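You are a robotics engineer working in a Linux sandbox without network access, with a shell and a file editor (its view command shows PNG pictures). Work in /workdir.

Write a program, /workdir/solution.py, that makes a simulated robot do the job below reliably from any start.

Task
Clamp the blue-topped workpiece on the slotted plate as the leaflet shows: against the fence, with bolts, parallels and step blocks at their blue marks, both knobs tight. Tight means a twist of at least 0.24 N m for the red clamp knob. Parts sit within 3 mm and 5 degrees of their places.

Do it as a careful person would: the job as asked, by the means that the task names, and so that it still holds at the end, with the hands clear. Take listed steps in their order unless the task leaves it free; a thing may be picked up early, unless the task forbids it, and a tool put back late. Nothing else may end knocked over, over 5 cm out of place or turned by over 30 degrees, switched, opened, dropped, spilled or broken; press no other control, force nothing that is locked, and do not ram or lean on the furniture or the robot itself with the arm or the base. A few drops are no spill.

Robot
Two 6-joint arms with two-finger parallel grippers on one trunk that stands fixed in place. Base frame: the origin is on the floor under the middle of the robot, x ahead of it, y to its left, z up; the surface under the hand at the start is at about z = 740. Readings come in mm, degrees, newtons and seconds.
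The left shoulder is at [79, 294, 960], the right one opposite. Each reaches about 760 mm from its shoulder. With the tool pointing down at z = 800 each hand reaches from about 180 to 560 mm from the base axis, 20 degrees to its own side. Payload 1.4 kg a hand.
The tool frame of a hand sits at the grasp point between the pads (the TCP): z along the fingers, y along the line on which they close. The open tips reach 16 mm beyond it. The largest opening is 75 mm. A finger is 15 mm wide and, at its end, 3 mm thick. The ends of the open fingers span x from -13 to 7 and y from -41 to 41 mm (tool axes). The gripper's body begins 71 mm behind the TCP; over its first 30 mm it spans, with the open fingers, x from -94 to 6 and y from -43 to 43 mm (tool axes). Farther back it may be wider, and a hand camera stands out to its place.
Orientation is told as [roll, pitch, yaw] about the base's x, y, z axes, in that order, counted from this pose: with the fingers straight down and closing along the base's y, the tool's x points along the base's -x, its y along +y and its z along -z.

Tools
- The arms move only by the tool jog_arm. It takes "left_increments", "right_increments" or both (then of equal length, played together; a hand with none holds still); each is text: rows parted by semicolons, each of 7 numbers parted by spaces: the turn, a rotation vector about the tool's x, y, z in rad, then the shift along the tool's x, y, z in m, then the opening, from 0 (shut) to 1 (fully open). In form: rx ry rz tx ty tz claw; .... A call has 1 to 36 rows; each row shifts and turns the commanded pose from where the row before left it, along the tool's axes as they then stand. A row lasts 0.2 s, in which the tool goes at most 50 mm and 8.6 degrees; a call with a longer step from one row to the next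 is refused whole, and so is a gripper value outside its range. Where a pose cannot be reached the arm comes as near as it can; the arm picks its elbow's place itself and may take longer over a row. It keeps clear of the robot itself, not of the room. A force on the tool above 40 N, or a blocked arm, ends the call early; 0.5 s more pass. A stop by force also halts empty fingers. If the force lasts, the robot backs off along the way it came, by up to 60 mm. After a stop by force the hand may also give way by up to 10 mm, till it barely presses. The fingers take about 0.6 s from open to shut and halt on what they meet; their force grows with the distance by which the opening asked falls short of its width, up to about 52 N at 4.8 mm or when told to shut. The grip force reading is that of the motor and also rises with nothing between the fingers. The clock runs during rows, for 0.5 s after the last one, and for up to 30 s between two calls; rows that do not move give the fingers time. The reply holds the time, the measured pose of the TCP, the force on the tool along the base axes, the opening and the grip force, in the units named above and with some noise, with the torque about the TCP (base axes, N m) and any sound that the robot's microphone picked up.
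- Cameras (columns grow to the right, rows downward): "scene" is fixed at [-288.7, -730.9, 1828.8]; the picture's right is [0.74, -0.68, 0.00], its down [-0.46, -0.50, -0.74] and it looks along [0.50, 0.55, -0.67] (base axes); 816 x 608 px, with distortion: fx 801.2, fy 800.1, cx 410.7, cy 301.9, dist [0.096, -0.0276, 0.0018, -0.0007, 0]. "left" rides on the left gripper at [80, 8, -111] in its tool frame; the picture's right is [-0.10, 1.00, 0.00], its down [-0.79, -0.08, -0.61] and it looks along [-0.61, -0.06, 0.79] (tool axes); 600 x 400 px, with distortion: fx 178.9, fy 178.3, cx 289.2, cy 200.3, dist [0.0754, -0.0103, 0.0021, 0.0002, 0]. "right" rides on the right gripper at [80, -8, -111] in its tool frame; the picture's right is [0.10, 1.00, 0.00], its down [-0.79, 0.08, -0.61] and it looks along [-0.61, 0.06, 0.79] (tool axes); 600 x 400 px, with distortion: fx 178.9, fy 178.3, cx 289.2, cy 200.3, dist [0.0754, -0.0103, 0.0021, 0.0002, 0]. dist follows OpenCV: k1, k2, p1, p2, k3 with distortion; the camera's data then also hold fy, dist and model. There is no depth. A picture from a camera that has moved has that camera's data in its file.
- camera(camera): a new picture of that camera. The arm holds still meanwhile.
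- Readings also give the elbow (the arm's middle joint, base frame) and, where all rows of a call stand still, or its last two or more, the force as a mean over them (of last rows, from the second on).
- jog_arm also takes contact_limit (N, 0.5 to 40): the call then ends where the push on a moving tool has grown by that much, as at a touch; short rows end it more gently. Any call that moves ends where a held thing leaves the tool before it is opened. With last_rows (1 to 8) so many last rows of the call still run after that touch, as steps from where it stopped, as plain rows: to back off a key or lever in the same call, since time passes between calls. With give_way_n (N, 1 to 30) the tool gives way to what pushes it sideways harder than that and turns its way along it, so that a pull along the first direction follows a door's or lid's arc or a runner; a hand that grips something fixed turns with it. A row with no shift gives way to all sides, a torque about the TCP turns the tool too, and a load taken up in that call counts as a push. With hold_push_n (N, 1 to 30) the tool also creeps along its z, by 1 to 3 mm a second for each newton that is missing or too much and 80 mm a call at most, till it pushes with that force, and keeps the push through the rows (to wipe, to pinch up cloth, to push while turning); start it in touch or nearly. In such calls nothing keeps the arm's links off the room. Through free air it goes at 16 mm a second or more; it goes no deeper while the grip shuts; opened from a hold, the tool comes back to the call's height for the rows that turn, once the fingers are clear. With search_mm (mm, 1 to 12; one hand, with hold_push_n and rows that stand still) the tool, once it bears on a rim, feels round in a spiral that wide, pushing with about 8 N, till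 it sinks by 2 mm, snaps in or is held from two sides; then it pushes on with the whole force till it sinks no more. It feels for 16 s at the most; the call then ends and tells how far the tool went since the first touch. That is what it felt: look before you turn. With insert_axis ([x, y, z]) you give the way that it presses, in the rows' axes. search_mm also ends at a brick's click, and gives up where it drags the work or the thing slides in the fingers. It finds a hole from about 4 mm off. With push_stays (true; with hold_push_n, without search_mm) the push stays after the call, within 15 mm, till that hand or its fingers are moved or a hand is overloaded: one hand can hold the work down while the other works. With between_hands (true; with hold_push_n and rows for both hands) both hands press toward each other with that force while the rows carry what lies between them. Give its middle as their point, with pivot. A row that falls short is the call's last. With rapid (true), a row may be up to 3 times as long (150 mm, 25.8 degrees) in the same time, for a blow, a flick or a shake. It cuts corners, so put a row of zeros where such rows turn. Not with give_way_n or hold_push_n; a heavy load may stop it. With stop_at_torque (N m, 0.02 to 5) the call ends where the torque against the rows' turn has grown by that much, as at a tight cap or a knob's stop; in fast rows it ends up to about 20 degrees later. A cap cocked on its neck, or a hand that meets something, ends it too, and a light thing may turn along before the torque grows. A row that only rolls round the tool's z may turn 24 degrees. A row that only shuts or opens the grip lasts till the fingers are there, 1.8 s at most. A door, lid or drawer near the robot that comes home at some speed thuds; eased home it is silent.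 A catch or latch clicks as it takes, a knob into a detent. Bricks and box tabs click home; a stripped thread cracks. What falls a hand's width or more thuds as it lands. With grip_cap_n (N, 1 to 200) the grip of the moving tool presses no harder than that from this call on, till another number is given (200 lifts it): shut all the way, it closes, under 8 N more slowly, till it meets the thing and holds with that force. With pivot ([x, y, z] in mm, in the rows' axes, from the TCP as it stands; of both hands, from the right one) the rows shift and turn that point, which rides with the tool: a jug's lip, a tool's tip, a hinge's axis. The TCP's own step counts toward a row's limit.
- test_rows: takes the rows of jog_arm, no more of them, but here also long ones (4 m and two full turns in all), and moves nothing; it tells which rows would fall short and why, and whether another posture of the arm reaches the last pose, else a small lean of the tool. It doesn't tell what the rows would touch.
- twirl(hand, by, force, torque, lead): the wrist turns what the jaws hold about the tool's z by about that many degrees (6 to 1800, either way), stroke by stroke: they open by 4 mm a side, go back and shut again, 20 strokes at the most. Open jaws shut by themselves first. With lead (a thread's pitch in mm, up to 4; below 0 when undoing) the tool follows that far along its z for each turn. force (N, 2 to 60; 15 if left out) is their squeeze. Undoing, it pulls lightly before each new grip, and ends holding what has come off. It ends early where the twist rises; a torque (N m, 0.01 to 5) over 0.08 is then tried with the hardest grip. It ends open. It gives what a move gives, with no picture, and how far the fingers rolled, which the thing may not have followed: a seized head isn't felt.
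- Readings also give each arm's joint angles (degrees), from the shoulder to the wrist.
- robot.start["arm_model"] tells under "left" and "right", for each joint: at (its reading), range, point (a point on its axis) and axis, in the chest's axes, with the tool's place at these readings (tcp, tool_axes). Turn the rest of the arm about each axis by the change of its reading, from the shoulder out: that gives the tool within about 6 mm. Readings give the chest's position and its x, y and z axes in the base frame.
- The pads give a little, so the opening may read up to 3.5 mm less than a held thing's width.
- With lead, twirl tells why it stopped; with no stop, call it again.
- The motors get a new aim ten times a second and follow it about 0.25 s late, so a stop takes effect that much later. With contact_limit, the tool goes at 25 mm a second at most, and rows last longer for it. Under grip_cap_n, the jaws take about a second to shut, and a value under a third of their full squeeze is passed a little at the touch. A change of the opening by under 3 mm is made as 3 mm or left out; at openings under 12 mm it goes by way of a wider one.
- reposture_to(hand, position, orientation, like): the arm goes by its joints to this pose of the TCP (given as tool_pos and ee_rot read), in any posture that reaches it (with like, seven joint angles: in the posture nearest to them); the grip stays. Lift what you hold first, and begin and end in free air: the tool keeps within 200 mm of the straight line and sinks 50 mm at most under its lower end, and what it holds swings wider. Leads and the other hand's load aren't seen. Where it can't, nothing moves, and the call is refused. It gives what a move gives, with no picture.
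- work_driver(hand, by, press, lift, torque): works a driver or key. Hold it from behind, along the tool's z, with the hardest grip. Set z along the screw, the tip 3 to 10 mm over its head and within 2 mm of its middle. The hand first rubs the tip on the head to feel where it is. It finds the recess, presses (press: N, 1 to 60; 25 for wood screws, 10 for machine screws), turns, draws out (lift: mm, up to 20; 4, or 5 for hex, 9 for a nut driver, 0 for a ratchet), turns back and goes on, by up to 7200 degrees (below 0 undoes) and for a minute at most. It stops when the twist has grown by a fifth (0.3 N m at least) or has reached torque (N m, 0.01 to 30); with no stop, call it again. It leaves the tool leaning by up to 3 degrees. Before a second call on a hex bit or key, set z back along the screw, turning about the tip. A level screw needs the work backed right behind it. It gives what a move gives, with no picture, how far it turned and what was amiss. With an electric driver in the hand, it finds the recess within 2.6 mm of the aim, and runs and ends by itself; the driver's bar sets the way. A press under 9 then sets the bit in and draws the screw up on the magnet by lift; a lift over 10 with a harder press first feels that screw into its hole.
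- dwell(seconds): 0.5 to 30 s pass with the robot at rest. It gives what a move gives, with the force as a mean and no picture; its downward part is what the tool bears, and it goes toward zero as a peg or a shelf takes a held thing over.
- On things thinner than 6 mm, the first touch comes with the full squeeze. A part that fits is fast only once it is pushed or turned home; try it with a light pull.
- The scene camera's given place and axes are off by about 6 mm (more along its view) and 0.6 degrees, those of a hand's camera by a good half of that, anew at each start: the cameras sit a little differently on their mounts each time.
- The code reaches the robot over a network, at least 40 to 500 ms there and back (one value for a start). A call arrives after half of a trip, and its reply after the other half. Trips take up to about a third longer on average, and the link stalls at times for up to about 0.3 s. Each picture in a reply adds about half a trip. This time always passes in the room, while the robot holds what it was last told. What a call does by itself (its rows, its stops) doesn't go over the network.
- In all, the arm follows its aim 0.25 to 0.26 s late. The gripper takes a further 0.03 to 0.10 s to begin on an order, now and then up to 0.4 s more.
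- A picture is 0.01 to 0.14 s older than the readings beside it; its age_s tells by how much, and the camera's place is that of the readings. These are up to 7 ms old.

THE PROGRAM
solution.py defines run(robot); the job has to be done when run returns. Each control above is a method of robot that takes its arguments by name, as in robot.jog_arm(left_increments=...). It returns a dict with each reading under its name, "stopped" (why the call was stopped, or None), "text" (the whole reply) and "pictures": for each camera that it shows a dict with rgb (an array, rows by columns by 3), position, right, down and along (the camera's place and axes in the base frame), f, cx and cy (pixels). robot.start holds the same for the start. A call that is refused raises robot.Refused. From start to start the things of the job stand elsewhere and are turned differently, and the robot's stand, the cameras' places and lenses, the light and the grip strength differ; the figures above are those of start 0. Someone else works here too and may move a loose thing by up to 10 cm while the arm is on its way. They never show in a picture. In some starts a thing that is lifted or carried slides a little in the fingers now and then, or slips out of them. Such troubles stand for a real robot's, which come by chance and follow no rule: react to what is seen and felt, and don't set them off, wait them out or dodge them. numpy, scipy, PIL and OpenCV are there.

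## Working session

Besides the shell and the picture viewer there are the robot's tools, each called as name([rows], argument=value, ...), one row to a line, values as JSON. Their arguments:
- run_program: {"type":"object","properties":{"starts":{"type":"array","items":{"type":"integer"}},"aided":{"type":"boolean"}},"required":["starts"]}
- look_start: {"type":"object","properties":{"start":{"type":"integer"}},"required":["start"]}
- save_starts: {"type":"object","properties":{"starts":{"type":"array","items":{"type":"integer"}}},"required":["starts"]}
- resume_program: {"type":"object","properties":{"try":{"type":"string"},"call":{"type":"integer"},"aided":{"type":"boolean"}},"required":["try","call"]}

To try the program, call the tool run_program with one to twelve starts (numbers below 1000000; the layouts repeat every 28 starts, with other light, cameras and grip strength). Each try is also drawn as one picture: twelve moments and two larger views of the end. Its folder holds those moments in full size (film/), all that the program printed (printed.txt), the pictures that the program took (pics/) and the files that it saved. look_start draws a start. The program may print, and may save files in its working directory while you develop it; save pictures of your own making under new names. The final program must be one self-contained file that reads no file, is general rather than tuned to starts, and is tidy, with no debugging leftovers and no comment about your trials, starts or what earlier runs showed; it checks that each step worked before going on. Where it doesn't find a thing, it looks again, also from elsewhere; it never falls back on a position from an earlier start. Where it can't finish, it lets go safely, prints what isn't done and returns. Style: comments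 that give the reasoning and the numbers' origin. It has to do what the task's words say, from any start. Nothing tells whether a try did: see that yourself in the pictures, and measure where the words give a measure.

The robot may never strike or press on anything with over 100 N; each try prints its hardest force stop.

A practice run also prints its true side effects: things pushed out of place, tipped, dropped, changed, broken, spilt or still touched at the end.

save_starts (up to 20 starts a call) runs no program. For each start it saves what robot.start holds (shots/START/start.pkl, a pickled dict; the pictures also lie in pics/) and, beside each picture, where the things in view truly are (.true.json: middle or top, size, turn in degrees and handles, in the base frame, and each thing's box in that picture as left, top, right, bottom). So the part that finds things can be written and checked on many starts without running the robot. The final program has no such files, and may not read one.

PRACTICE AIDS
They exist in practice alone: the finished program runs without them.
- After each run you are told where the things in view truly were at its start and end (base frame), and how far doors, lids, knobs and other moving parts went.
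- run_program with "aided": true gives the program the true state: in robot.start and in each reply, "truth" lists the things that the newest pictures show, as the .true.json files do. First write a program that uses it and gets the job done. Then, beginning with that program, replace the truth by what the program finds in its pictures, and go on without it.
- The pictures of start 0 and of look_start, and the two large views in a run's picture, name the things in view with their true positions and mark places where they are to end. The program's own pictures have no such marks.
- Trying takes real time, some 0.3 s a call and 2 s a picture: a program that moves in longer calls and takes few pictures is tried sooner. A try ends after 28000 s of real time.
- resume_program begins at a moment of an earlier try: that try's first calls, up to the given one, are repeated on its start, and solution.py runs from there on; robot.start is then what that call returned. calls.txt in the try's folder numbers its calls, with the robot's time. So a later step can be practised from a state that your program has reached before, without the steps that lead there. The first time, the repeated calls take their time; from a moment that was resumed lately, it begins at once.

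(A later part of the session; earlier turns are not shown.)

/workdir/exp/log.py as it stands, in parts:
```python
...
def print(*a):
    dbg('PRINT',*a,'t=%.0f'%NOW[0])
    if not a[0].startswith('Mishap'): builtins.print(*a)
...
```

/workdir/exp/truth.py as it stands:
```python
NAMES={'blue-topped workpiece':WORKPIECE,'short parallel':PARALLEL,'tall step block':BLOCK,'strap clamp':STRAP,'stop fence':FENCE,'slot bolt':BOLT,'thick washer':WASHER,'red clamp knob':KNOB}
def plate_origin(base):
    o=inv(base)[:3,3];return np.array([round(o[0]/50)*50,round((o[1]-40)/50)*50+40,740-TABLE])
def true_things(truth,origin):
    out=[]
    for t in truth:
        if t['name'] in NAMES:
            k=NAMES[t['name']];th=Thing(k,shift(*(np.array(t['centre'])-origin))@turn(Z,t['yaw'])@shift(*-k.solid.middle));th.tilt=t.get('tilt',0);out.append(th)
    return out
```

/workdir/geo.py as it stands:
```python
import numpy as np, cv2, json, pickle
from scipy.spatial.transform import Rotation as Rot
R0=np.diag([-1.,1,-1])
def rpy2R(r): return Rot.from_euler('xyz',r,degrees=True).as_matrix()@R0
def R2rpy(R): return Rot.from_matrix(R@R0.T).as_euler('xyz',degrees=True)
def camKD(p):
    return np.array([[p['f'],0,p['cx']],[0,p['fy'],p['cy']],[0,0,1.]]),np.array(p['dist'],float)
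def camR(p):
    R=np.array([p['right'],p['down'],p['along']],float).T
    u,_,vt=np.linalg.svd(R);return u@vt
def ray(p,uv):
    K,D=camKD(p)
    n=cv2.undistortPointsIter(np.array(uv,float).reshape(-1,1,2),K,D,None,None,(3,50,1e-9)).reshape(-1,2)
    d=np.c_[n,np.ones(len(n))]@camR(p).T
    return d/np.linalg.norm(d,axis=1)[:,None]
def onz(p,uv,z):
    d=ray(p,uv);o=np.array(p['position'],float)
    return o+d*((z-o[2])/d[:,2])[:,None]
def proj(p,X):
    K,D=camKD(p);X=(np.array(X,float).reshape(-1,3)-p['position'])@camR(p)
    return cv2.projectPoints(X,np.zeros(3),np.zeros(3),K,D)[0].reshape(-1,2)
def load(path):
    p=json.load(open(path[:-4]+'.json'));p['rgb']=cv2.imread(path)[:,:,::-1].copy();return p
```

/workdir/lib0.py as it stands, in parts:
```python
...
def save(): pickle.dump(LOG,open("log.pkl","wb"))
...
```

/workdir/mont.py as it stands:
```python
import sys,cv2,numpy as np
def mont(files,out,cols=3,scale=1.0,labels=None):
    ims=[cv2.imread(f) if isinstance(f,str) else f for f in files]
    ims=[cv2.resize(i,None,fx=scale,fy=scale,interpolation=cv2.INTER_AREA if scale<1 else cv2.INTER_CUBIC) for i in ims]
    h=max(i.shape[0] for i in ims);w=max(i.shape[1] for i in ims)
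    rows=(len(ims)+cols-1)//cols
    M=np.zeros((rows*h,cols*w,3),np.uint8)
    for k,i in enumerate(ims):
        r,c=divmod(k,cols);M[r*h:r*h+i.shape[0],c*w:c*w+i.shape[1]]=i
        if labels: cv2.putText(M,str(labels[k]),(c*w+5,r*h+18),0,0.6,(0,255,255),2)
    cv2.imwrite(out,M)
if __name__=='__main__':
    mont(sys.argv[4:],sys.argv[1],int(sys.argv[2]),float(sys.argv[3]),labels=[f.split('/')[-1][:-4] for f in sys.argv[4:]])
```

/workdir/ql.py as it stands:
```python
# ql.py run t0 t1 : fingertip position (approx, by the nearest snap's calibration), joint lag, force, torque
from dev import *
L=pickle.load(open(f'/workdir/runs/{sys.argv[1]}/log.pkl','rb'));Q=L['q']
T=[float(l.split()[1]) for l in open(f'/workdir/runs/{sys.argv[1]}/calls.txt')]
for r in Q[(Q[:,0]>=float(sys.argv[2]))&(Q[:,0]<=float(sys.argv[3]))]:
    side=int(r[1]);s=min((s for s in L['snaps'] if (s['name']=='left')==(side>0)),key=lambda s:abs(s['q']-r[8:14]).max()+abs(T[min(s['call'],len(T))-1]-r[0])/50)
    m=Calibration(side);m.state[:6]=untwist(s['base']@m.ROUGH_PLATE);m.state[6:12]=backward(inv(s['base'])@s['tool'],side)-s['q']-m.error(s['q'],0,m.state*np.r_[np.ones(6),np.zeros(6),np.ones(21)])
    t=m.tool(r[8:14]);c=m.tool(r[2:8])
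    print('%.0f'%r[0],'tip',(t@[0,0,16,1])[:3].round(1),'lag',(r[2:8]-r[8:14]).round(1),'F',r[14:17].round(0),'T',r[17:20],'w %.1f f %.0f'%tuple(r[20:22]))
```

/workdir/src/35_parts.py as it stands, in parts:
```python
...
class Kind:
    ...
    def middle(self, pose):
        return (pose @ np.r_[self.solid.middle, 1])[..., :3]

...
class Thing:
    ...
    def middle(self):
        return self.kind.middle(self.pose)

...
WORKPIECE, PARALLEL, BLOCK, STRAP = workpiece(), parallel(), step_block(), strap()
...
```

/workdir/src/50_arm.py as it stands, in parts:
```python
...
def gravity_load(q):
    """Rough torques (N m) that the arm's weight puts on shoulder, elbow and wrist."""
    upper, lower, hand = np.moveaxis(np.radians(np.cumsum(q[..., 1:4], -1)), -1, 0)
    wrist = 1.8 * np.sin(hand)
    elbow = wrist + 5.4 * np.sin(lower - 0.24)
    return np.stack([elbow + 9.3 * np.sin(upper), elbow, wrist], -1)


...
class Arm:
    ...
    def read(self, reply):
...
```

```bash
cd /workdir && export OMP_NUM_THREADS=1; python ql.py 027_start3 603 648 | cut -c1-150; cat > tmp/a.py <<'EOF'
from dev import *
exec(open('exp/truth.py').read())
L=pickle.load(open('runs/027_start3/log.pkl','rb'))
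for s in L['snaps']:
    if 116<=s['n']<=129:
        for t in true_things(s['truth'],plate_origin(s['base'])):
            if t.kind.name=='step block' and abs(t.middle[0])<20: print(s['n'],t.middle,t.tilt, (BLOCK.middle(s['tool']@s['hold'])).round(1))
EOF
python - < tmp/a.py
```

```text
604 tip [  2.2 -82.8  11. ] lag [-0.  -0.2 -0.6 -0.6 -0.5 -0.4] F [-3.  3. -2.] T [ 0.06 -0.01  0.02] w 24.8 f 52
607 tip [  1.6 -82.1   5.7] lag [ 0.2  0.4 -0.8  0.2 -0.2 -0.1] F [-1.  0. -1.] T [ 0.08 -0.03  0.01] w 24.8 f 52
608 tip [  1.5 -82.1   5.9] lag [ 0.   0.3 -0.2 -0.3 -0.2 -0.1] F [-2.  2. -1.] T [ 0.    0.03 -0.01] w 24.8 f 52
610 tip [  0.7 -82.5   5.8] lag [ 0.1 -2.1 -0.2 -0.3 -0.5  0.4] F [ 6. -7. -3.] T [ 0.06 -0.03 -0.06] w 24.8 f 53
611 tip [ -0.2 -81.6   6.2] lag [ 0.1 -2.4 -0.2 -0.6 -0.6  0.4] F [-1.  1. -5.] T [ 0.04 -0.08 -0.02] w 24.8 f 52
612 tip [  3.3 -85.5  15.4] lag [ 0.1 -1.7 -0.3 -0.3 -0.6  0.4] F [ 7. -7. -2.] T [ 0.07 -0.04 -0.01] w 24.8 f 52
614 tip [  0.  -83.7  14.6] lag [ 0.  -0.5 -0.1 -0.5 -0.5  0.3] F [-4.  5. -2.] T [ 0.   -0.03 -0.05] w 24.8 f 52
615 tip [  2.  -85.5  14.1] lag [ 0.1 -0.1 -0.2 -0.9 -0.3 -0.1] F [-2.  3. -1.] T [0.07 0.02 0.04] w 24.8 f 52
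616 tip [  3.1 -85.4  12.1] lag [ 0.2  0.2 -0.4 -0.4  0.3 -0.1] F [-6.  4.  0.] T [0.04 0.03 0.01] w 24.8 f 53
617 tip [  1.  -82.1   8.4] lag [ 0.1  0.  -0.4 -0.1  0.1 -0.2] F [-6.  5. -1.] T [-0.02 -0.04  0.03] w 24.8 f 52
618 tip [  1.5 -83.7   9.2] lag [ 0.1 -0.9 -0.4 -0.6  0.1  0.2] F [-2.  2. -3.] T [ 0.01 -0.01 -0.03] w 24.8 f 52
620 tip [  1.4 -83.4   7.3] lag [ 0.1  0.  -0.8 -0.1 -0.1  0. ] F [-6.  6. -2.] T [-0.01 -0.05 -0.01] w 24.8 f 52
622 tip [  1.  -83.6   5.7] lag [ 0.2 -0.1 -0.3 -0.4 -0.1  0. ] F [-3.  1. -1.] T [ 0.08 -0.01  0.03] w 24.8 f 52
623 tip [ -1.4 -80.8   6.4] lag [ 0.1 -2.5 -0.1 -0.  -0.1 -0.2] F [ 6. -7. -4.] T [0.01 0.02 0.01] w 24.8 f 52
625 tip [  2.4 -83.7  13.9] lag [ 0.1 -2.  -0.1 -0.6 -0.1 -0.3] F [ 3. -5. -4.] T [ 0.   -0.01  0.04] w 24.8 f 52
626 tip [  2.5 -84.   13.3] lag [ 0.1 -0.9 -0.1 -0.6 -0.1 -0.1] F [-5.  5. -2.] T [ 0.03 -0.01  0.02] w 24.8 f 52
627 tip [  3.3 -85.   13. ] lag [ 0.1 -0.6 -0.2 -0.2 -0.1  0.2] F [ 2. -2. -1.] T [ 0.04  0.01 -0.04] w 24.8 f 52
628 tip [ -1.  -82.1  13. ] lag [-0.  -0.4 -0.2 -0.6 -0.1  0.2] F [ 0. -0. -2.] T [ 0.01  0.02 -0.07] w 24.8 f 52
629 tip [  2.9 -85.2  13.4] lag [ 0.1 -0.2 -0.2 -0.7 -0.   0.2] F [ 2. -3. -2.] T [0.09 0.05 0.03] w 24.8 f 51
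630 tip [  1.  -82.7  11.3] lag [ 0.1 -0.2 -0.1 -0.6 -0.1 -0.1] F [-5.  6. -2.] T [ 0.   -0.03  0.03] w 24.8 f 52
632 tip [  2.8 -84.8  10.9] lag [ 0.1 -0.2 -0.2 -0.6 -0.1  0.3] F [ 0. -0. -0.] T [ 0.06  0.05 -0.06] w 24.8 f 51
633 tip [  1.3 -83.3  10.2] lag [ 0.1 -0.3 -0.1 -0.3 -0.1  0.2] F [-3.  3. -2.] T [-0.01 -0.03  0.  ] w 24.8 f 52
635 tip [  1.6 -83.5   9. ] lag [ 0.1 -0.2 -0.5 -0.3 -0.1 -0. ] F [-0.  2. -1.] T [ 0.04 -0.04  0.  ] w 24.8 f 52
636 tip [  1.1 -82.8   7.1] lag [ 0.1  0.1 -0.7 -0.2 -0.2 -0. ] F [ 1.  0. -2.] T [0.01 0.   0.03] w 24.8 f 52
638 tip [  0.7 -81.6  13.1] lag [-0.1 -2.  -0.5  0.3 -0.4 -0.4] F [ 5. -6. -3.] T [ 0.02 -0.02  0.05] w 24.8 f 52
640 tip [  1.4 -80.2  12. ] lag [-0.  -0.9 -0.6 -0.5  0.  -0.4] F [ 0. -1. -2.] T [0.03 0.05 0.03] w 24.8 f 52
641 tip [  1.2 -80.7  12.3] lag [-0.  -0.8 -0.6 -0.7 -0.3 -0.2] F [-3.  3. -3.] T [ 0.05 -0.04  0.05] w 24.8 f 52
642 tip [  1.6 -81.4  12.3] lag [-0.  -0.7 -0.6 -0.7 -0.3  0.2] F [-1.  1. -2.] T [ 0.1  -0.02  0.  ] w 24.8 f 52
644 tip [  1.2 -81.3  10. ] lag [ 0.  -0.1 -0.7 -0.5 -0.1  0. ] F [-10.  11.  -1.] T [-0.08 -0.09  0.  ] w 24.8 f 52
645 tip [  2.3 -81.8   9.9] lag [ 0.1  0.1 -0.5 -0.3 -0.1  0. ] F [-1.  1. -2.] T [0.03 0.06 0.01] w 24.8 f 53
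647 tip [  2.7 -82.4  13.4] lag [ 0.2 -1.3  0.  -1.  -0.2 -0. ] F [-6.  6. -4.] T [-0.02 -0.01  0.05] w 24.8 f 52
116 [ -1. -81.  28.] 1 [ -1.3 -81.4  27.3]
117 [  1. -78.  28.] 1 [  1.1 -78.7  27.7]
118 [  1. -78.  28.] 1 [  1.3 -78.8  27.7]
119 [  1. -78.  23.] 1 [  0.7 -78.2  22.4]
120 [  0. -78.  23.] 1 [  0.2 -77.7  23. ]
121 [  1. -79.  26.] 1 [  0.7 -78.9  26.3]
122 [  0. -79.  23.] 1 [  0.6 -78.7  22.9]
123 [ -2. -76.  23.] 0 [ -1.7 -76.5  23.3]
124 [  0. -78.  27.] 1 [  0.6 -78.8  26.8]
125 [  0. -78.  24.] 1 [  0.4 -78.5  23.8]
126 [  0. -77.  30.] 1 [ -0.3 -79.3  28.8]
127 [  1. -77.  30.] 1 [  0.7 -79.1  28.3]
128 [  2. -77.  27.] 1 [  1.3 -79.5  25.6]
129 [  0. -77.  22.] 0 [  5.6 -89.2  72.1]
```

```bash
cd /workdir && export OMP_NUM_THREADS=1; cat dev.py; ls runs | tail -30 | tr '\n' ' '
```

```text
import glob,pickle,json,time,sys
exec(compile(''.join(open(f).read() for f in sorted(glob.glob('/workdir/src/*.py'))),'src','exec'))
from geo import load
from mont import mont
np.set_printoptions(precision=2,suppress=True,linewidth=200)
def draw(view,items,crop=None,k=4,others=(),raw=False):
    """items: [(shape,pose)]; returns BGR crop around the first item"""
    P=[]
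    for shape,pose in items:
        rows,out=shape.edges(apply(inv(pose),view.eye[None])[0]);p=apply(pose,rows[:,:3]);s=view.sees(p,others);P.append((view.project(p[s]),out[s]))
    if crop is None or np.isscalar(crop):
        u=P[0][0] if len(P[0][0]) else np.array([[300,200.]]);c=(u.min(0)+u.max(0))/2;r=crop or max(30,(u.max(0)-u.min(0)).max()/2+12)
        k=k if crop else 200/r;crop=(c[0]-r,c[1]-r,c[0]+r,c[1]+r)
    M=np.array([[k,0,-crop[0]*k],[0,k,-crop[1]*k]],float)
    im=cv2.warpAffine(view.rgb,M,(int((crop[2]-crop[0])*k),int((crop[3]-crop[1])*k)),flags=cv2.INTER_CUBIC).clip(0,255)
    im=(255*(im/255)**.75).astype('u1')[:,:,::-1].copy()
    if not raw:
      for u,out in P:
        for x,o in zip(u*k+M[:,2],out): cv2.circle(im,tuple(int(v*16) for v in x),12,(0,255,0) if o else (0,255,255),-1,cv2.LINE_AA,4)
    return im
def runviews(run):
    L=pickle.load(open(f'/workdir/runs/{run}/log.pkl','rb'))
    files=sorted((f for f in glob.glob(f'/workdir/runs/{run}/pics/*.png') if not f.split('/')[-1].startswith('000_')),key=lambda f:int(f.split('/')[-1].split('_')[0]))
    S={s['n']:s for s in L['snaps']}
    def get(n):
        s=S[n];v=View(load(files[n-1]),s['pose'],hand_blockers(s['tool'],s['opening']),s.get('brown',0));v.n=n;v.info=s;v.file=files[n-1];return v
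    return L,get
def zoom(v,p,half,out=400,up=True):
    """virtual upright pinhole view centred on world point p, covering +-half mm"""
    z=unit(p-v.eye);x=unit(np.cross(z,[0,0,1.]));y=np.cross(z,x);g=(np.arange(out)-out/2+.5)/out*2*half
    P=p+g[None,:,None]*x+g[:,None,None]*y
    im=cv2.remap(v.rgb,v.project(P).astype('f4'),None,cv2.INTER_CUBIC).clip(0,255)
    def to(Q):
        d=Q-v.eye;d=d/(d@z)[:,None]*((p-v.eye)@z);return np.c_[d@x,d@y]/(2*half)*out+out/2-.5
    return (255*(im/255)**.75).astype('u1')[:,:,::-1].copy(),to
def over(v,p,half,items,out=400,others=()):
    im,to=zoom(v,p,half,out)
    for shape,pose in items:
        rows,o=shape.edges(apply(inv(pose),v.eye[None])[0]);P=apply(pose,rows[:,:3]);s=v.sees(P,others)
        for x,k in zip(to(P[s]),o[s]): cv2.circle(im,tuple(int(a*16) for a in x),14,(0,255,0) if k else (0,255,255),-1,cv2.LINE_AA,4)
    return im
def plane(v,o,ex,ey,rx,ry,k=10,tick=5):
    """rectify onto the plane o+a*ex+b*ey (b up), with ticks"""
    a=np.arange(rx[0],rx[1],1/k)+.5/k;b=np.arange(ry[1],ry[0],-1/k)-.5/k
    P=np.array(o,float)+a[None,:,None]*np.array(ex,float)+b[:,None,None]*np.array(ey,float)
    im=cv2.remap(v.rgb,v.project(P).astype('f4'),None,cv2.INTER_CUBIC).clip(0,255)
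    im=(255*(im/255)**.6).astype('u1')[:,:,::-1].copy()
    for x in np.arange(np.ceil(rx[0]/tick)*tick,rx[1],tick):
        for y in np.arange(np.ceil(ry[0]/tick)*tick,ry[1],tick):
            c=(int((x-rx[0])*k),int((ry[1]-y)*k));cv2.drawMarker(im,c,(0,255,255) if x and y else (0,0,255),cv2.MARKER_CROSS,5,1)
        if x%(2*tick)==0: cv2.putText(im,'%g'%x,(int((x-rx[0])*k)-6,im.shape[0]-3),0,.4,(0,255,0),1)
    for y in np.arange(np.ceil(ry[0]/tick)*tick,ry[1],tick): cv2.putText(im,'%g'%y,(0,int((ry[1]-y)*k)+4),0,.4,(0,255,0),1)
    return im

KIND={k.name:k for k in Bench.PARTS}
def tile(ims,cols,name='tmp/t.png'):
    h=max(i.shape[0] for i in ims);w=max(i.shape[1] for i in ims);rows=-(-len(ims)//cols);o=np.zeros((rows*h,cols*w,3),'u1')
    for k,i in enumerate(ims): o[k//cols*h:k//cols*h+i.shape[0],k%cols*w:k%cols*w+i.shape[1]]=i
    cv2.imwrite('/workdir/'+name,o)
def label(im,t): cv2.putText(im,str(t),(4,14),0,.5,(255,255,0),1);return im
def full(v): return label((255*(v.rgb/255)**.75).astype('u1')[:,:,::-1].copy(),v.n)
017_start9 018_start7 019_start0 019_start7 020_start0 020_start7 021_start0 021_start7 022_start0 022_start7 023_start0 024_start0 025_start12 025_start16 025_start3 025_start7 026_start12 026_start16 026_start18 026_start23 026_start25 026_start3 026_start7 026_start9 027_start19 027_start20 027_start24 027_start25 027_start3 027_start6 
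```

```bash
cd /workdir && export OMP_NUM_THREADS=1; cat > t_fric.py <<'EOF'
# friction and bias of each joint against load, from the logged sends
from dev import *
MASS={'bolt':.05,'fence':.1,'parallel':.09,'workpiece':.3,'step block':.2,'strap':.1,'washer':.01,'knob':.02,None:0}
rows=[]
runs=sorted(glob.glob('runs/02[67]_start*'))
for ri,run in enumerate(runs):
    L=pickle.load(open(run+'/log.pkl','rb'));Q=L['q']
    T=[float(l.split()[1]) for l in open(run+'/calls.txt')]
    for side in (1,-1):
        q=Q[Q[:,1]==side]
        SN=[(T[min(s['call'],len(T))-1],s['load']) for s in L['snaps'] if (s['name']=='left')==(side>0)]
        ts=np.array([s[0] for s in SN])
        for a,b in zip(q,q[1:]):
            d=b[8:14]-a[8:14];dc=b[2:8]-a[2:8]
            i=np.searchsorted(ts,b[0])
            if i==0 or i>=len(ts): continue
            if SN[i-1][1]!=SN[i][1]: continue
            if b[21]>30 and SN[i][1] is None: continue
            if abs(d).max()>12: continue
            rows.append([ri,side,list(MASS).index(SN[i][1]),*b[8:14],*(b[2:8]-b[8:14]),*d,*dc])
R=np.array(rows);np.save('tmp/fric.npy',R);print(R.shape)
EOF
python t_fric.py; cat > tmp/a.py <<'EOF'
from dev import *
R=np.load('tmp/fric.npy');q=R[:,3:9];lag=R[:,9:15];d=R[:,15:21];dc=R[:,21:27]
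G=gravity_load(q)
for j in range(6):
    m=(abs(d[:,j])>0.4)&(R[:,2]==8)&(np.sign(d[:,j])==np.sign(dc[:,j]))
    s=np.sign(d[m,j]);g=G[m,j-1] if 1<=j<=3 else G[m,0]
    A=np.c_[np.ones(m.sum()),s,g,s*abs(g)];y=lag[m,j];w=np.ones(len(y))
    for _ in range(8):
        c=np.linalg.lstsq(A*w[:,None],y*w,rcond=None)[0];r=y-A@c;w=1/np.sqrt(1+(r/.2)**2)
    print(j,m.sum(),c.round(3),'mad',np.median(abs(r)).round(3)*1.48,'g range',np.percentile(g,[5,50,95]))
    if j in(1,2,3):
      for ri in np.unique(R[:,0]):
        out=[]
        for side in(1,-1):
            k=(R[m,0]==ri)&(R[m,1]==side)
            if k.sum()>10:
                up,dn=r[k&(s>0)],r[k&(s<0)]
                out.append('b %.2f f %.2f'%((np.median(up)+np.median(dn))/2,(np.median(up)-np.median(dn))/2))
        print('    ',int(ri),out)
EOF
python - < tmp/a.py
```

```text
(6489, 27)
0 175 [-0.09  0.14  0.01  0.01] mad 0.20867999999999998 g range [ 6.13 12.35 14.04]
1 528 [ 0.11  0.55 -0.01  0.02] mad 0.48988000000000004 g range [ 6.46 12.5  14.35]
     0 ['b -0.14 f -0.02', 'b -0.01 f -0.02']
     1 ['b -0.48 f 0.16']
     2 ['b 0.16 f -0.03']
     3 ['b 0.18 f -0.07', 'b -0.79 f -0.34']
     4 ['b 0.74 f 0.08']
     5 []
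     6 ['b 0.28 f 0.01', 'b 0.49 f -0.13']
     7 ['b 0.26 f -0.05']
     8 ['b -0.22 f -0.04', 'b -0.05 f 0.02']
     9 []
     10 ['b -2.16 f -0.07']
     11 ['b 0.26 f 0.21']
     12 ['b 0.12 f 0.07']
     13 ['b -0.40 f 0.34', 'b 0.14 f 0.06']
2 546 [-0.49  0.4   0.08  0.02] mad 0.8140000000000001 g range [3.5  5.53 6.18]
     0 ['b -1.34 f 0.66', 'b -0.31 f 0.21']
     1 ['b 0.11 f -0.08', 'b 0.36 f 0.15']
     2 ['b -0.14 f 0.17']
     3 ['b -0.39 f 0.33', 'b 1.56 f -1.25']
     4 ['b -0.97 f 0.29']
     5 ['b -0.12 f 0.02']
     6 ['b -0.81 f 0.46']
     7 ['b -0.64 f -0.06']
     8 ['b 1.05 f -0.19', 'b -0.17 f 0.09']
     9 []
     10 ['b 3.52 f -1.78']
     11 ['b 0.26 f 0.25', 'b -0.43 f 0.06']
     12 ['b -0.06 f -0.05']
     13 ['b 0.53 f -0.33', 'b -0.33 f 0.03']
3 888 [-0.24  0.14  0.2   0.3 ] mad 0.6896800000000001 g range [-0.13  0.27  0.97]
     0 ['b 1.30 f 0.37', 'b -0.02 f -0.27']
     1 ['b -0.23 f -0.15', 'b 0.08 f -0.06']
     2 ['b 0.18 f 0.17']
     3 ['b 0.46 f 0.42', 'b -0.96 f -0.61']
     4 ['b 0.56 f 0.03']
     5 ['b 0.34 f 0.20']
     6 ['b 0.41 f 0.21', 'b 0.69 f 0.20']
     7 ['b 0.58 f -0.09']
     8 ['b -0.64 f -0.08', 'b 0.20 f 0.11']
     9 []
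     10 ['b -1.68 f -0.69']
     11 ['b 0.03 f -0.03', 'b 0.30 f 0.13']
     12 ['b -0.21 f 0.09']
     13 ['b -0.41 f -0.13', 'b 0.04 f 0.15']
4 437 [ 0.08  0.54 -0.01 -0.01] mad 0.26048 g range [ 9.59 12.82 13.89]
5 243 [-0.21  0.27  0.01  0.  ] mad 0.26344 g range [ 7.73 12.52 14.2 ]
```

```bash
cd /workdir && for s in 3 25 19 24 6; do echo "== $s"; grep -E "^(PRINT|  approach|  touch_down|   track|  review|DONE)" runs/027_start$s/dbg.txt | awk '/approach/{a=$2;next} /touch_down/{printf "[%s off %s] ",a,$3;td=1;next} /track/{if(td){print $0};td=0;next}' | sed 's/yaw [-0-9.]* tilt [0-9.]*//; s/moved//; s/  */ /g' | cut -c1-190; done
```

```text
== 3
[->-0.5 off 0.1] track bolt (-0.1 43.7 -13.5 ) [-0.7 -0.1 -0. 0. 0. -0. ] err [-0.1 -0.3 0.5] yaw -1
[->-1.9 off 0.8] track bolt (0.6 -42.3 -13.5 ) [-0.7 0.6 0. -0. -0. -0. ] err [-0.4 -0.3 0.5] yaw -0
[->-0.5 off 0.9] [->0.3 off 1.6] [->0.2 off 0.7] track parallel (-12.1 -19.4 0.0 ) [ 0.2 0. 0. -0. 0. 0.2] err [-0.1 -0.4 0. ] yaw 0
[->-0.4 off 0.7] track parallel (-13.0 20.3 0.0 ) [ 0.2 0.3 0. -0. -0. -0.2] err [0. 0.3 0. ] yaw -0
[->0.3 off 1.0] [->1.5 off 1.5] [->-0.3 off 0.3] track workpiece (-2.0 0.7 16.0 ) [ 0.8 0.3 -0. -0. -0.1 0.9] err [ 0. 0.7 -0. ] yaw -0
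[->0.1 off 1.1] [->0.3 off 1.4] [->1.4 off 2.9] [->3.2 off 7.2] track step block (0.2 -86.1 0.0 ) [ 0.4 -2.4 0. 0. 0. -2.8] err [ 0.2 -9.1 0.5] yaw 0
[->0.0 off 0.6] track step block (-124.5 19.6 -30.1 ) [ 0.3 -0.4 -0.1 0. -0. 0.1] err [-0.5 -0.4 0.4] yaw 0
[->1.0 off 0.6] track step block (-0.8 101.6 22.5 ) [ 0. -0.2 -0.9 -1.9 0. -0. ] err [-0. 0.1 0.5] yaw -0
[->0.6 off 1.7] [->1.5 off 2.1] [->0.5 off 0.6] track strap (-0.1 -52.2 36.0 ) [-1.5 -0.4 -0. 0. 0. -0.4] err [-0.1 -0.2 -0. ] yaw 1
[->-2.3 off 1.6] [->0.6 off 0.6] track strap (0.6 -52.4 36.0 ) [-0.7 -0.5 -0. 0. 0. 0.7] err [ 0.6 -0.4 -0. ] yaw -0
[->-0.7 off 0.8] track strap (0.3 -54.3 36.0 ) [-0.2 0.1 -0. 0. -0. 0.2] err [ 0.3 -0.3 -0. ] yaw 0
[->-0.8 off 1.8] track strap (-126.4 91.2 -30.0 ) [-0.2 -0.7 -0. -0. 0. -0.3] err [-0.4 0.2 -0. ] yaw -0
[->0.0 off 1.3] [->0.6 off 0.9] track strap (-1.0 55.5 36.0 ) [ 0.2 0.7 -0. -0. -0. -1.2] err [-0. 0.5 -0. ] yaw -0
== 25
[->-0.2 off 0.4] track bolt (-0.8 42.4 -13.5 ) [ 0.6 -0.8 -0. 0. 0. -0.1] err [0.2 0.4 0.5] yaw -0
[->-0.7 off 1.1] [->-0.2 off 1.2] [->0.2 off 0.7] [->0.1 off 0.5] track bolt (-0.4 -43.0 -13.5 ) [-0. -0.4 -0. 0. 0. -0.1] err [0.6 0. 0.5] yaw -0
[->0.2 off 0.3] track fence (-108.6 28.8 -23.0 ) [ 0.6 -0. 1.4 0. 0.9 0. ] err [ 9.1 5. -0. ] yaw -0 T90
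[->-0.6 off 0.9] track fence (-125.5 -137.5 -23.0 ) [ 0.2 -0. -0.1 -0. 0.3 -0. ] err [-0. -0.1 -0. ] yaw 0 T90
[->1.2 off 2.1] track fence (-122.7 -49.0 -30.1 ) [-0.1 -0.1 -0.1 -0.1 0. 0.3] err [ 2.3 -1. -0.1] yaw -1
[->0.2 off 2.4] [->0.5 off 1.2] [->-0.3 off 0.6] track parallel (-12.4 -19.1 0.0 ) [-0.2 1.4 0. -0. -0. 0.5] err [-0.4 -0.1 0. ] yaw 1
[->-0.1 off 1.2] [->-0.5 off 0.9] track parallel (-11.4 20.6 0.0 ) [ 0.6 0.2 0. -0. -0. 0.1] err [-0.4 -0.5 0. ] yaw 0
[->0.3 off 1.5] [->4.0 off 5.6] [->-0.2 off 3.2] [->0.5 off 0.7] track workpiece (-1.7 -0.6 16.1 ) [ 0.2 -0.1 0.1 0.1 0. 0.2] err [0.3 0.4 0.1] yaw 0
[->-0.6 off 1.1] [->0.2 off 0.8] track step block (-0.5 -78.3 -0.1 ) [ 0.2 -1.5 -0.1 -0. -0.1 -0.5] err [ 0.5 -0.3 0.4] yaw -2
[->-0.4 off 0.8] track step block (-136.6 112.1 -7.6 ) [ 0.1 -0.8 1.5 0.4 0. -0. ] err [-0.2 -0.5 0.4] yaw -0
[->-0.1 off 1.6] [->1.7 off 1.5] [->1.1 off 2.1] [->-0.5 off 3.2] track step block (-1.8 81.1 -0.0 ) [ 1. 1. -0. -0. 0. -0.2] err [0.2 0.1 0.5] yaw -0
[->-0.3 off 1.8] [->0.3 off 1.4] [->2.7 off 4.4] track step block (-127.0 -6.0 -30.2 ) [-0.4 0. -0.1 -0. 0.1 0.3] err [1. 0. 0.3] yaw 1
[->-0.1 off 1.1] [->1.8 off 2.3] [->3.8 off 4.3] [->4.1 off 2.4] track step block (-0.3 85.2 -0.0 ) [ 5. 0. -0. 0. 0. 0.1] err [ 0.7 -0.8 0.5] yaw 0
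[->1.0 off 1.1] [->0.3 off 1.6] [->0.5 off 1.0] track step block (0.8 78.0 -0.0 ) [ 0.4 0.9 -0. -0.1 -0. -0.9] err [-0.2 -0. 0.5] yaw -1
[->-0.6 off 0.5] track strap (-125.7 60.1 -30.0 ) [-0.4 -0.5 -0. -0. -0. -0. ] err [ 0.3 0.1 -0. ] yaw -0
[->0.2 off 1.4] [->-0.3 off 2.3] [->2.4 off 0.6] track strap (0.3 -55.3 36.0 ) [ 0.8 0.1 -0. -0. -0. -0.2] err [ 0.3 -0.3 -0. ] yaw -0
[->-0.5 off 1.1] track strap (-126.5 130.6 -30.0 ) [ 0.1 0.2 -0. -0. -0. -0.3] err [ 0.5 0.6 -0. ] yaw -0
[->-0.3 off 0.3] track strap (-0.1 55.6 36.0 ) [ 0.9 0.6 0. -0. -0. -0.5] err [0.9 0.6 0. ] yaw -0
== 19
[->-0.7 off 1.1] track bolt (0.5 43.9 -13.5 ) [ 0.9 -0.5 -0. -0. 0. -0.1] err [-0.5 -0.1 0.5] yaw -0
[->-0.9 off 1.5] [->-0.3 off 1.7] [->0.1 off 1.0] track bolt (0.1 -41.7 -13.5 ) [ 1.3 -0.1 -0. -0. 0. -0.1] err [0.1 0.3 0.5] yaw -0
[->-0.8 off 2.1] track fence (-115.1 97.7 -23.0 ) [ 0. -0. -1. -0. 0.1 0. ] err [-0.6 -0.8 -0. ] yaw 0 T90
[->-0.0 off 2.9] track fence (-122.6 -60.3 -30.2 ) [ 1.3 1.3 -0.2 -0.1 0. 1. ] err [ 2.4 -2.3 -0.2] yaw 1
[->-1.9 off 0.9] track fence (-125.8 79.8 -30.0 ) [-0.5 0.6 -0. -0. -0. -0.3] err [ 0.2 -0.2 -0. ] yaw -0
[->0.4 off 1.9] [->0.4 off 1.1] [->0.2 off 0.9] track parallel (-11.4 -23.4 0.0 ) [-2.2 -0.1 0. -0. 0. -0.8] err [-0.4 -0.4 0. ] yaw 0
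[->0.1 off 1.5] [->0.1 off 1.2] [->-0.0 off 1.3] [->-0.2 off 1.0] track parallel (-10.3 -17.9 0.0 ) [ 0.1 -0.2 0. -0. 0. -0.5] err [-0.3 0.1 0. ] yaw -0
[->0.1 off 1.9] [->-0.1 off 0.1] track parallel (-12.0 -19.7 0.0 ) [-0.2 -0.6 0. -0. -0. -0.1] err [0. 0.3 0. ] yaw -0
[->-1.1 off 1.6] track parallel (-125.4 81.2 -30.0 ) [ 0.4 -0.1 0. -0. 0. 0.6] err [0.6 0.2 0. ] yaw -0
[->0.1 off 1.5] [->0.3 off 1.8] [->0.1 off 0.8] track parallel (-11.0 21.1 0.0 ) [ 0.7 -0.1 0. -0. -0. -0.2] err [-0. 0.1 0. ] yaw -0
[->-0.5 off 0.3] track parallel (-12.4 20.0 0.0 ) [-0.1 0. 0. -0. 0. -0.5] err [-0.4 -0. 0. ] yaw -0
[->0.1 off 2.1] [->2.6 off 2.5] [->-0.1 off 1.0] track workpiece (-0.6 1.4 15.9 ) [-1.1 0.6 -0.1 -0. 0. 0.4] err [ 0.4 0.4 -0.1] yaw 0
[->0.5 off 0.9] [->0.7 off 0.8] track step block (-0.4 -99.5 22.5 ) [ 0. 1.1 0.7 0.3 -0. 0. ] err [-0.3 1. 0.5] yaw 1 T90
[->1.1 off 5.6] [->0.1 off 2.2] [->0.4 off 2.1] [->-0.2 off 1.0] track step block (-1.2 77.3 -0.2 ) [-1. 1.6 -0.2 0. -0.1 0. ] err [1.8 0.3 0.3] yaw 2
[->-0.0 off 1.5] [->0.0 off 2.4] [->-0.2 off 1.2] track step block (0.8 103.1 22.5 ) [-0. 1.4 -1.6 0.9 0. -0. ] err [0.4 0.7 0.5] yaw -1
[->0.1 off 1.4] [->0.0 off 2.6] [->0.7 off 0.7] track step block (0.8 101.3 22.5 ) [-0. 1.6 -0.6 0.9 0. 0. ] err [ 0.5 -0.2 0.5] yaw -1
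[->-0.6 off 1.8] [->0.4 off 1.3] [->0.3 off 1.6] [->0.8 off 1.7] track strap (-0.2 -52.4 36.0 ) [-0.2 0.5 -0. -0. -0. 0.2] err [-0.2 0.6 -0. ] yaw 0
[->2.1 off 2.7] [->-1.5 off 1.1] [->2.5 off 2.3] [->-1.6 off 0.9] track strap (1.6 55.8 36.0 ) [ 0.5 -0.6 -0. 0. -0. -0.4] err [ 0.6 -0.2 -0. ] yaw -0
== 24
[->-0.0 off 0.9] track bolt (0.3 43.8 -13.5 ) [ 0.8 -0.3 -0. -0. 0. -0.1] err [ 0.3 -0.2 0.5] yaw -0
[->-0.8 off 2.1] track bolt (-0.6 -42.7 -13.5 ) [-0.3 -0.7 -0. 0. 0. -0.1] err [0.3 0.3 0.5] yaw -0
[->-0.2 off 2.0] [->0.0 off 1.4] [->-0.5 off 1.5] [->0.1 off 1.1] track parallel (-11.9 -19.9 -0.0 ) [ 0.3 1. -0. -0. 0. 1.1] err [ 0.1 0.1 -0. ] yaw -1
[->-0.4 off 2.6] [->-0.1 off 1.3] [->0.2 off 0.8] track parallel (-12.2 20.6 -0.0 ) [-0.2 0.6 -0. -0. 0. -0.4] err [-0.2 0.6 -0. ] yaw -0
[->-0.6 off 1.5] [->-0.1 off 1.6] [->-0.1 off 0.6] track workpiece (-0.8 -0.9 15.9 ) [ 0.2 0.1 -0.1 0. 0.1 -0.1] err [ 0.2 0. -0.1] yaw -0
[->-0.6 off 0.8] track step block (-0.1 -77.4 -0.0 ) [-0.1 -0.2 -0. -0. 0. 0.7] err [-0.1 -0.4 0.5] yaw 1
[->0.1 off 2.6] track step block (-125.0 -67.6 -30.1 ) [ 0.9 0.2 -0.1 0. -0. 0.2] err [-1. -0.6 0.4] yaw 0
[->-0.9 off 1.0] [->0.6 off 2.4] [->0.0 off 0.5] track step block (-0.1 99.9 22.5 ) [ 0. -0.1 0.2 -0.1 0. -0. ] err [-0.1 -0.6 0.5] yaw 0
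[->-0.7 off 1.7] track strap (-125.5 1.4 -30.0 ) [-0.9 0.7 -0. -0. -0. -0.3] err [ 0.5 0.4 -0. ] yaw -0
[->-0.2 off 1.9] [->0.3 off 0.2] track strap (-0.3 -54.0 36.0 ) [-0.1 0.6 -0. -0. -0. 0.2] err [-0.3 0. -0. ] yaw 0
[->-0.0 off 0.9] [->2.5 off 2.0] [->-0.8 off 1.5] [->-0.8 off 1.0] track strap (1.9 52.2 36.0 ) [-0.8 -0.3 -0. -0. -0. 0. ] err [-0.1 0.2 -0. ] yaw 0
[->1.0 off 0.2] track strap (0.5 54.0 36.0 ) [-0.3 -0.3 -0. 0. -0. -0.1] err [-0.5 -0. -0. ] yaw -0
[->1.2 off 4.1] track knob (-111.6 63.8 -14.9 ) [-0.1 0.1 0.1 -0.1 -0.2 -0. ] err [-0.5 -0.2 0.1] yaw 0 T90
[->0.5 off 1.3] track knob (-127.2 129.8 -22.6 ) [ 0.2 2.2 -1.4 -1.3 -0.5 -0. ] err [ 0. -0.3 0.3] yaw -0 T49
== 6
[->0.9 off 0.5] track bolt (0.2 43.2 -13.5 ) [ 0.2 -0.2 -0. -0. 0. -0.1] err [0.2 0.2 0.5] yaw 1
[->-0.7 off 0.6] track bolt (0.5 -43.4 -13.5 ) [-0.4 -0.5 -0. -0. 0. -0.1] err [-0.5 -0.4 0.5] yaw -0
[->-0.5 off 0.5] track parallel (-10.5 -20.8 0.0 ) [-0.5 -0.5 0. -0. -0. 0.1] err [-0.5 0.2 0. ] yaw 0
[->1.2 off 1.3] [->0.6 off 0.3] track parallel (-12.1 -19.9 -0.0 ) [-0.6 1.6 -0. -0. -0. 0.1] err [-0.1 0.1 -0. ] yaw 0
[->0.8 off 1.4] [->0.4 off 0.8] track parallel (-10.9 20.1 0.0 ) [ 0.6 -0.2 0. 0. 0. -0. ] err [-0.9 0.1 0. ] yaw -0
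[->0.2 off 1.1] [->0.8 off 0.5] track parallel (-12.4 19.5 -0.0 ) [-0.9 1.6 -0. -0. -0. 0.2] err [-0.4 -0.5 -0. ] yaw 0
[->1.9 off 2.6] [->0.3 off 1.9] [->3.2 off 4.5] [->1.6 off 2.1] track workpiece (-0.4 -2.5 15.9 ) [ 4.4 -1.5 -0.1 -0. -0.1 -0.9] err [-0.4 0.5 -0.1] yaw 0
[->2.9 off 2.4] [->3.4 off 2.6] [->2.7 off 0.7] track workpiece (-1.1 -0.2 16.0 ) [-1.1 0.6 -0. -0. 0.1 -0.4] err [-0.1 0.9 -0. ] yaw -0
[->-0.0 off 1.1] [->1.0 off 1.6] [->0.6 off 2.4] [->1.4 off 2.6] track step block (-2.1 -101.7 22.5 ) [ 0. 1.5 -1.3 0.3 0. -0. ] err [ 0. -0.2 0.5] yaw -0
[->0.4 off 0.7] track step block (-0.2 -101.3 22.5 ) [ 0. 1. -0.5 -0. 0. 0. ] err [-0.2 0.2 0.5] yaw 0
[->0.7 off 1.1] [->0.7 off 0.6] track step block (-2.0 78.0 -0.2 ) [ 0.9 2.9 -0.2 0. -0.1 1. ] err [ 1. -0.1 0.3] yaw 1
[->0.2 off 1.6] [->1.8 off 2.1] [->1.9 off 2.0] track step block (-131.1 64.7 -30.0 ) [-0.8 0.1 -0. -0. 0. -0.2] err [ 0.9 -0.3 0.5] yaw -0
[->-0.1 off 1.9] [->0.6 off 1.5] [->0.2 off 1.0] track step block (1.4 79.3 0.0 ) [ 1.2 0.1 0. 0. -0. 0.6] err [1.4 0.3 0.5] yaw 2
[->1.3 off 2.0] track strap (-121.8 -11.8 -30.0 ) [-0.5 0.8 -0. 0. -0. 0.7] err [ 1.2 -0.8 -0. ] yaw -0
[->3.1 off 0.4] track strap (-0.2 -55.5 36.0 ) [ 1. -1.3 -0. -0. -0. 0.4] err [-0.2 0.5 -0. ] yaw 0
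[->3.5 off 1.9] [->1.4 off 0.8] track strap (-0.0 57.7 36.0 ) [ 3.5 0.2 -0. -0. 0. -0.7] err [-0. -0.3 -0. ] yaw -1
```

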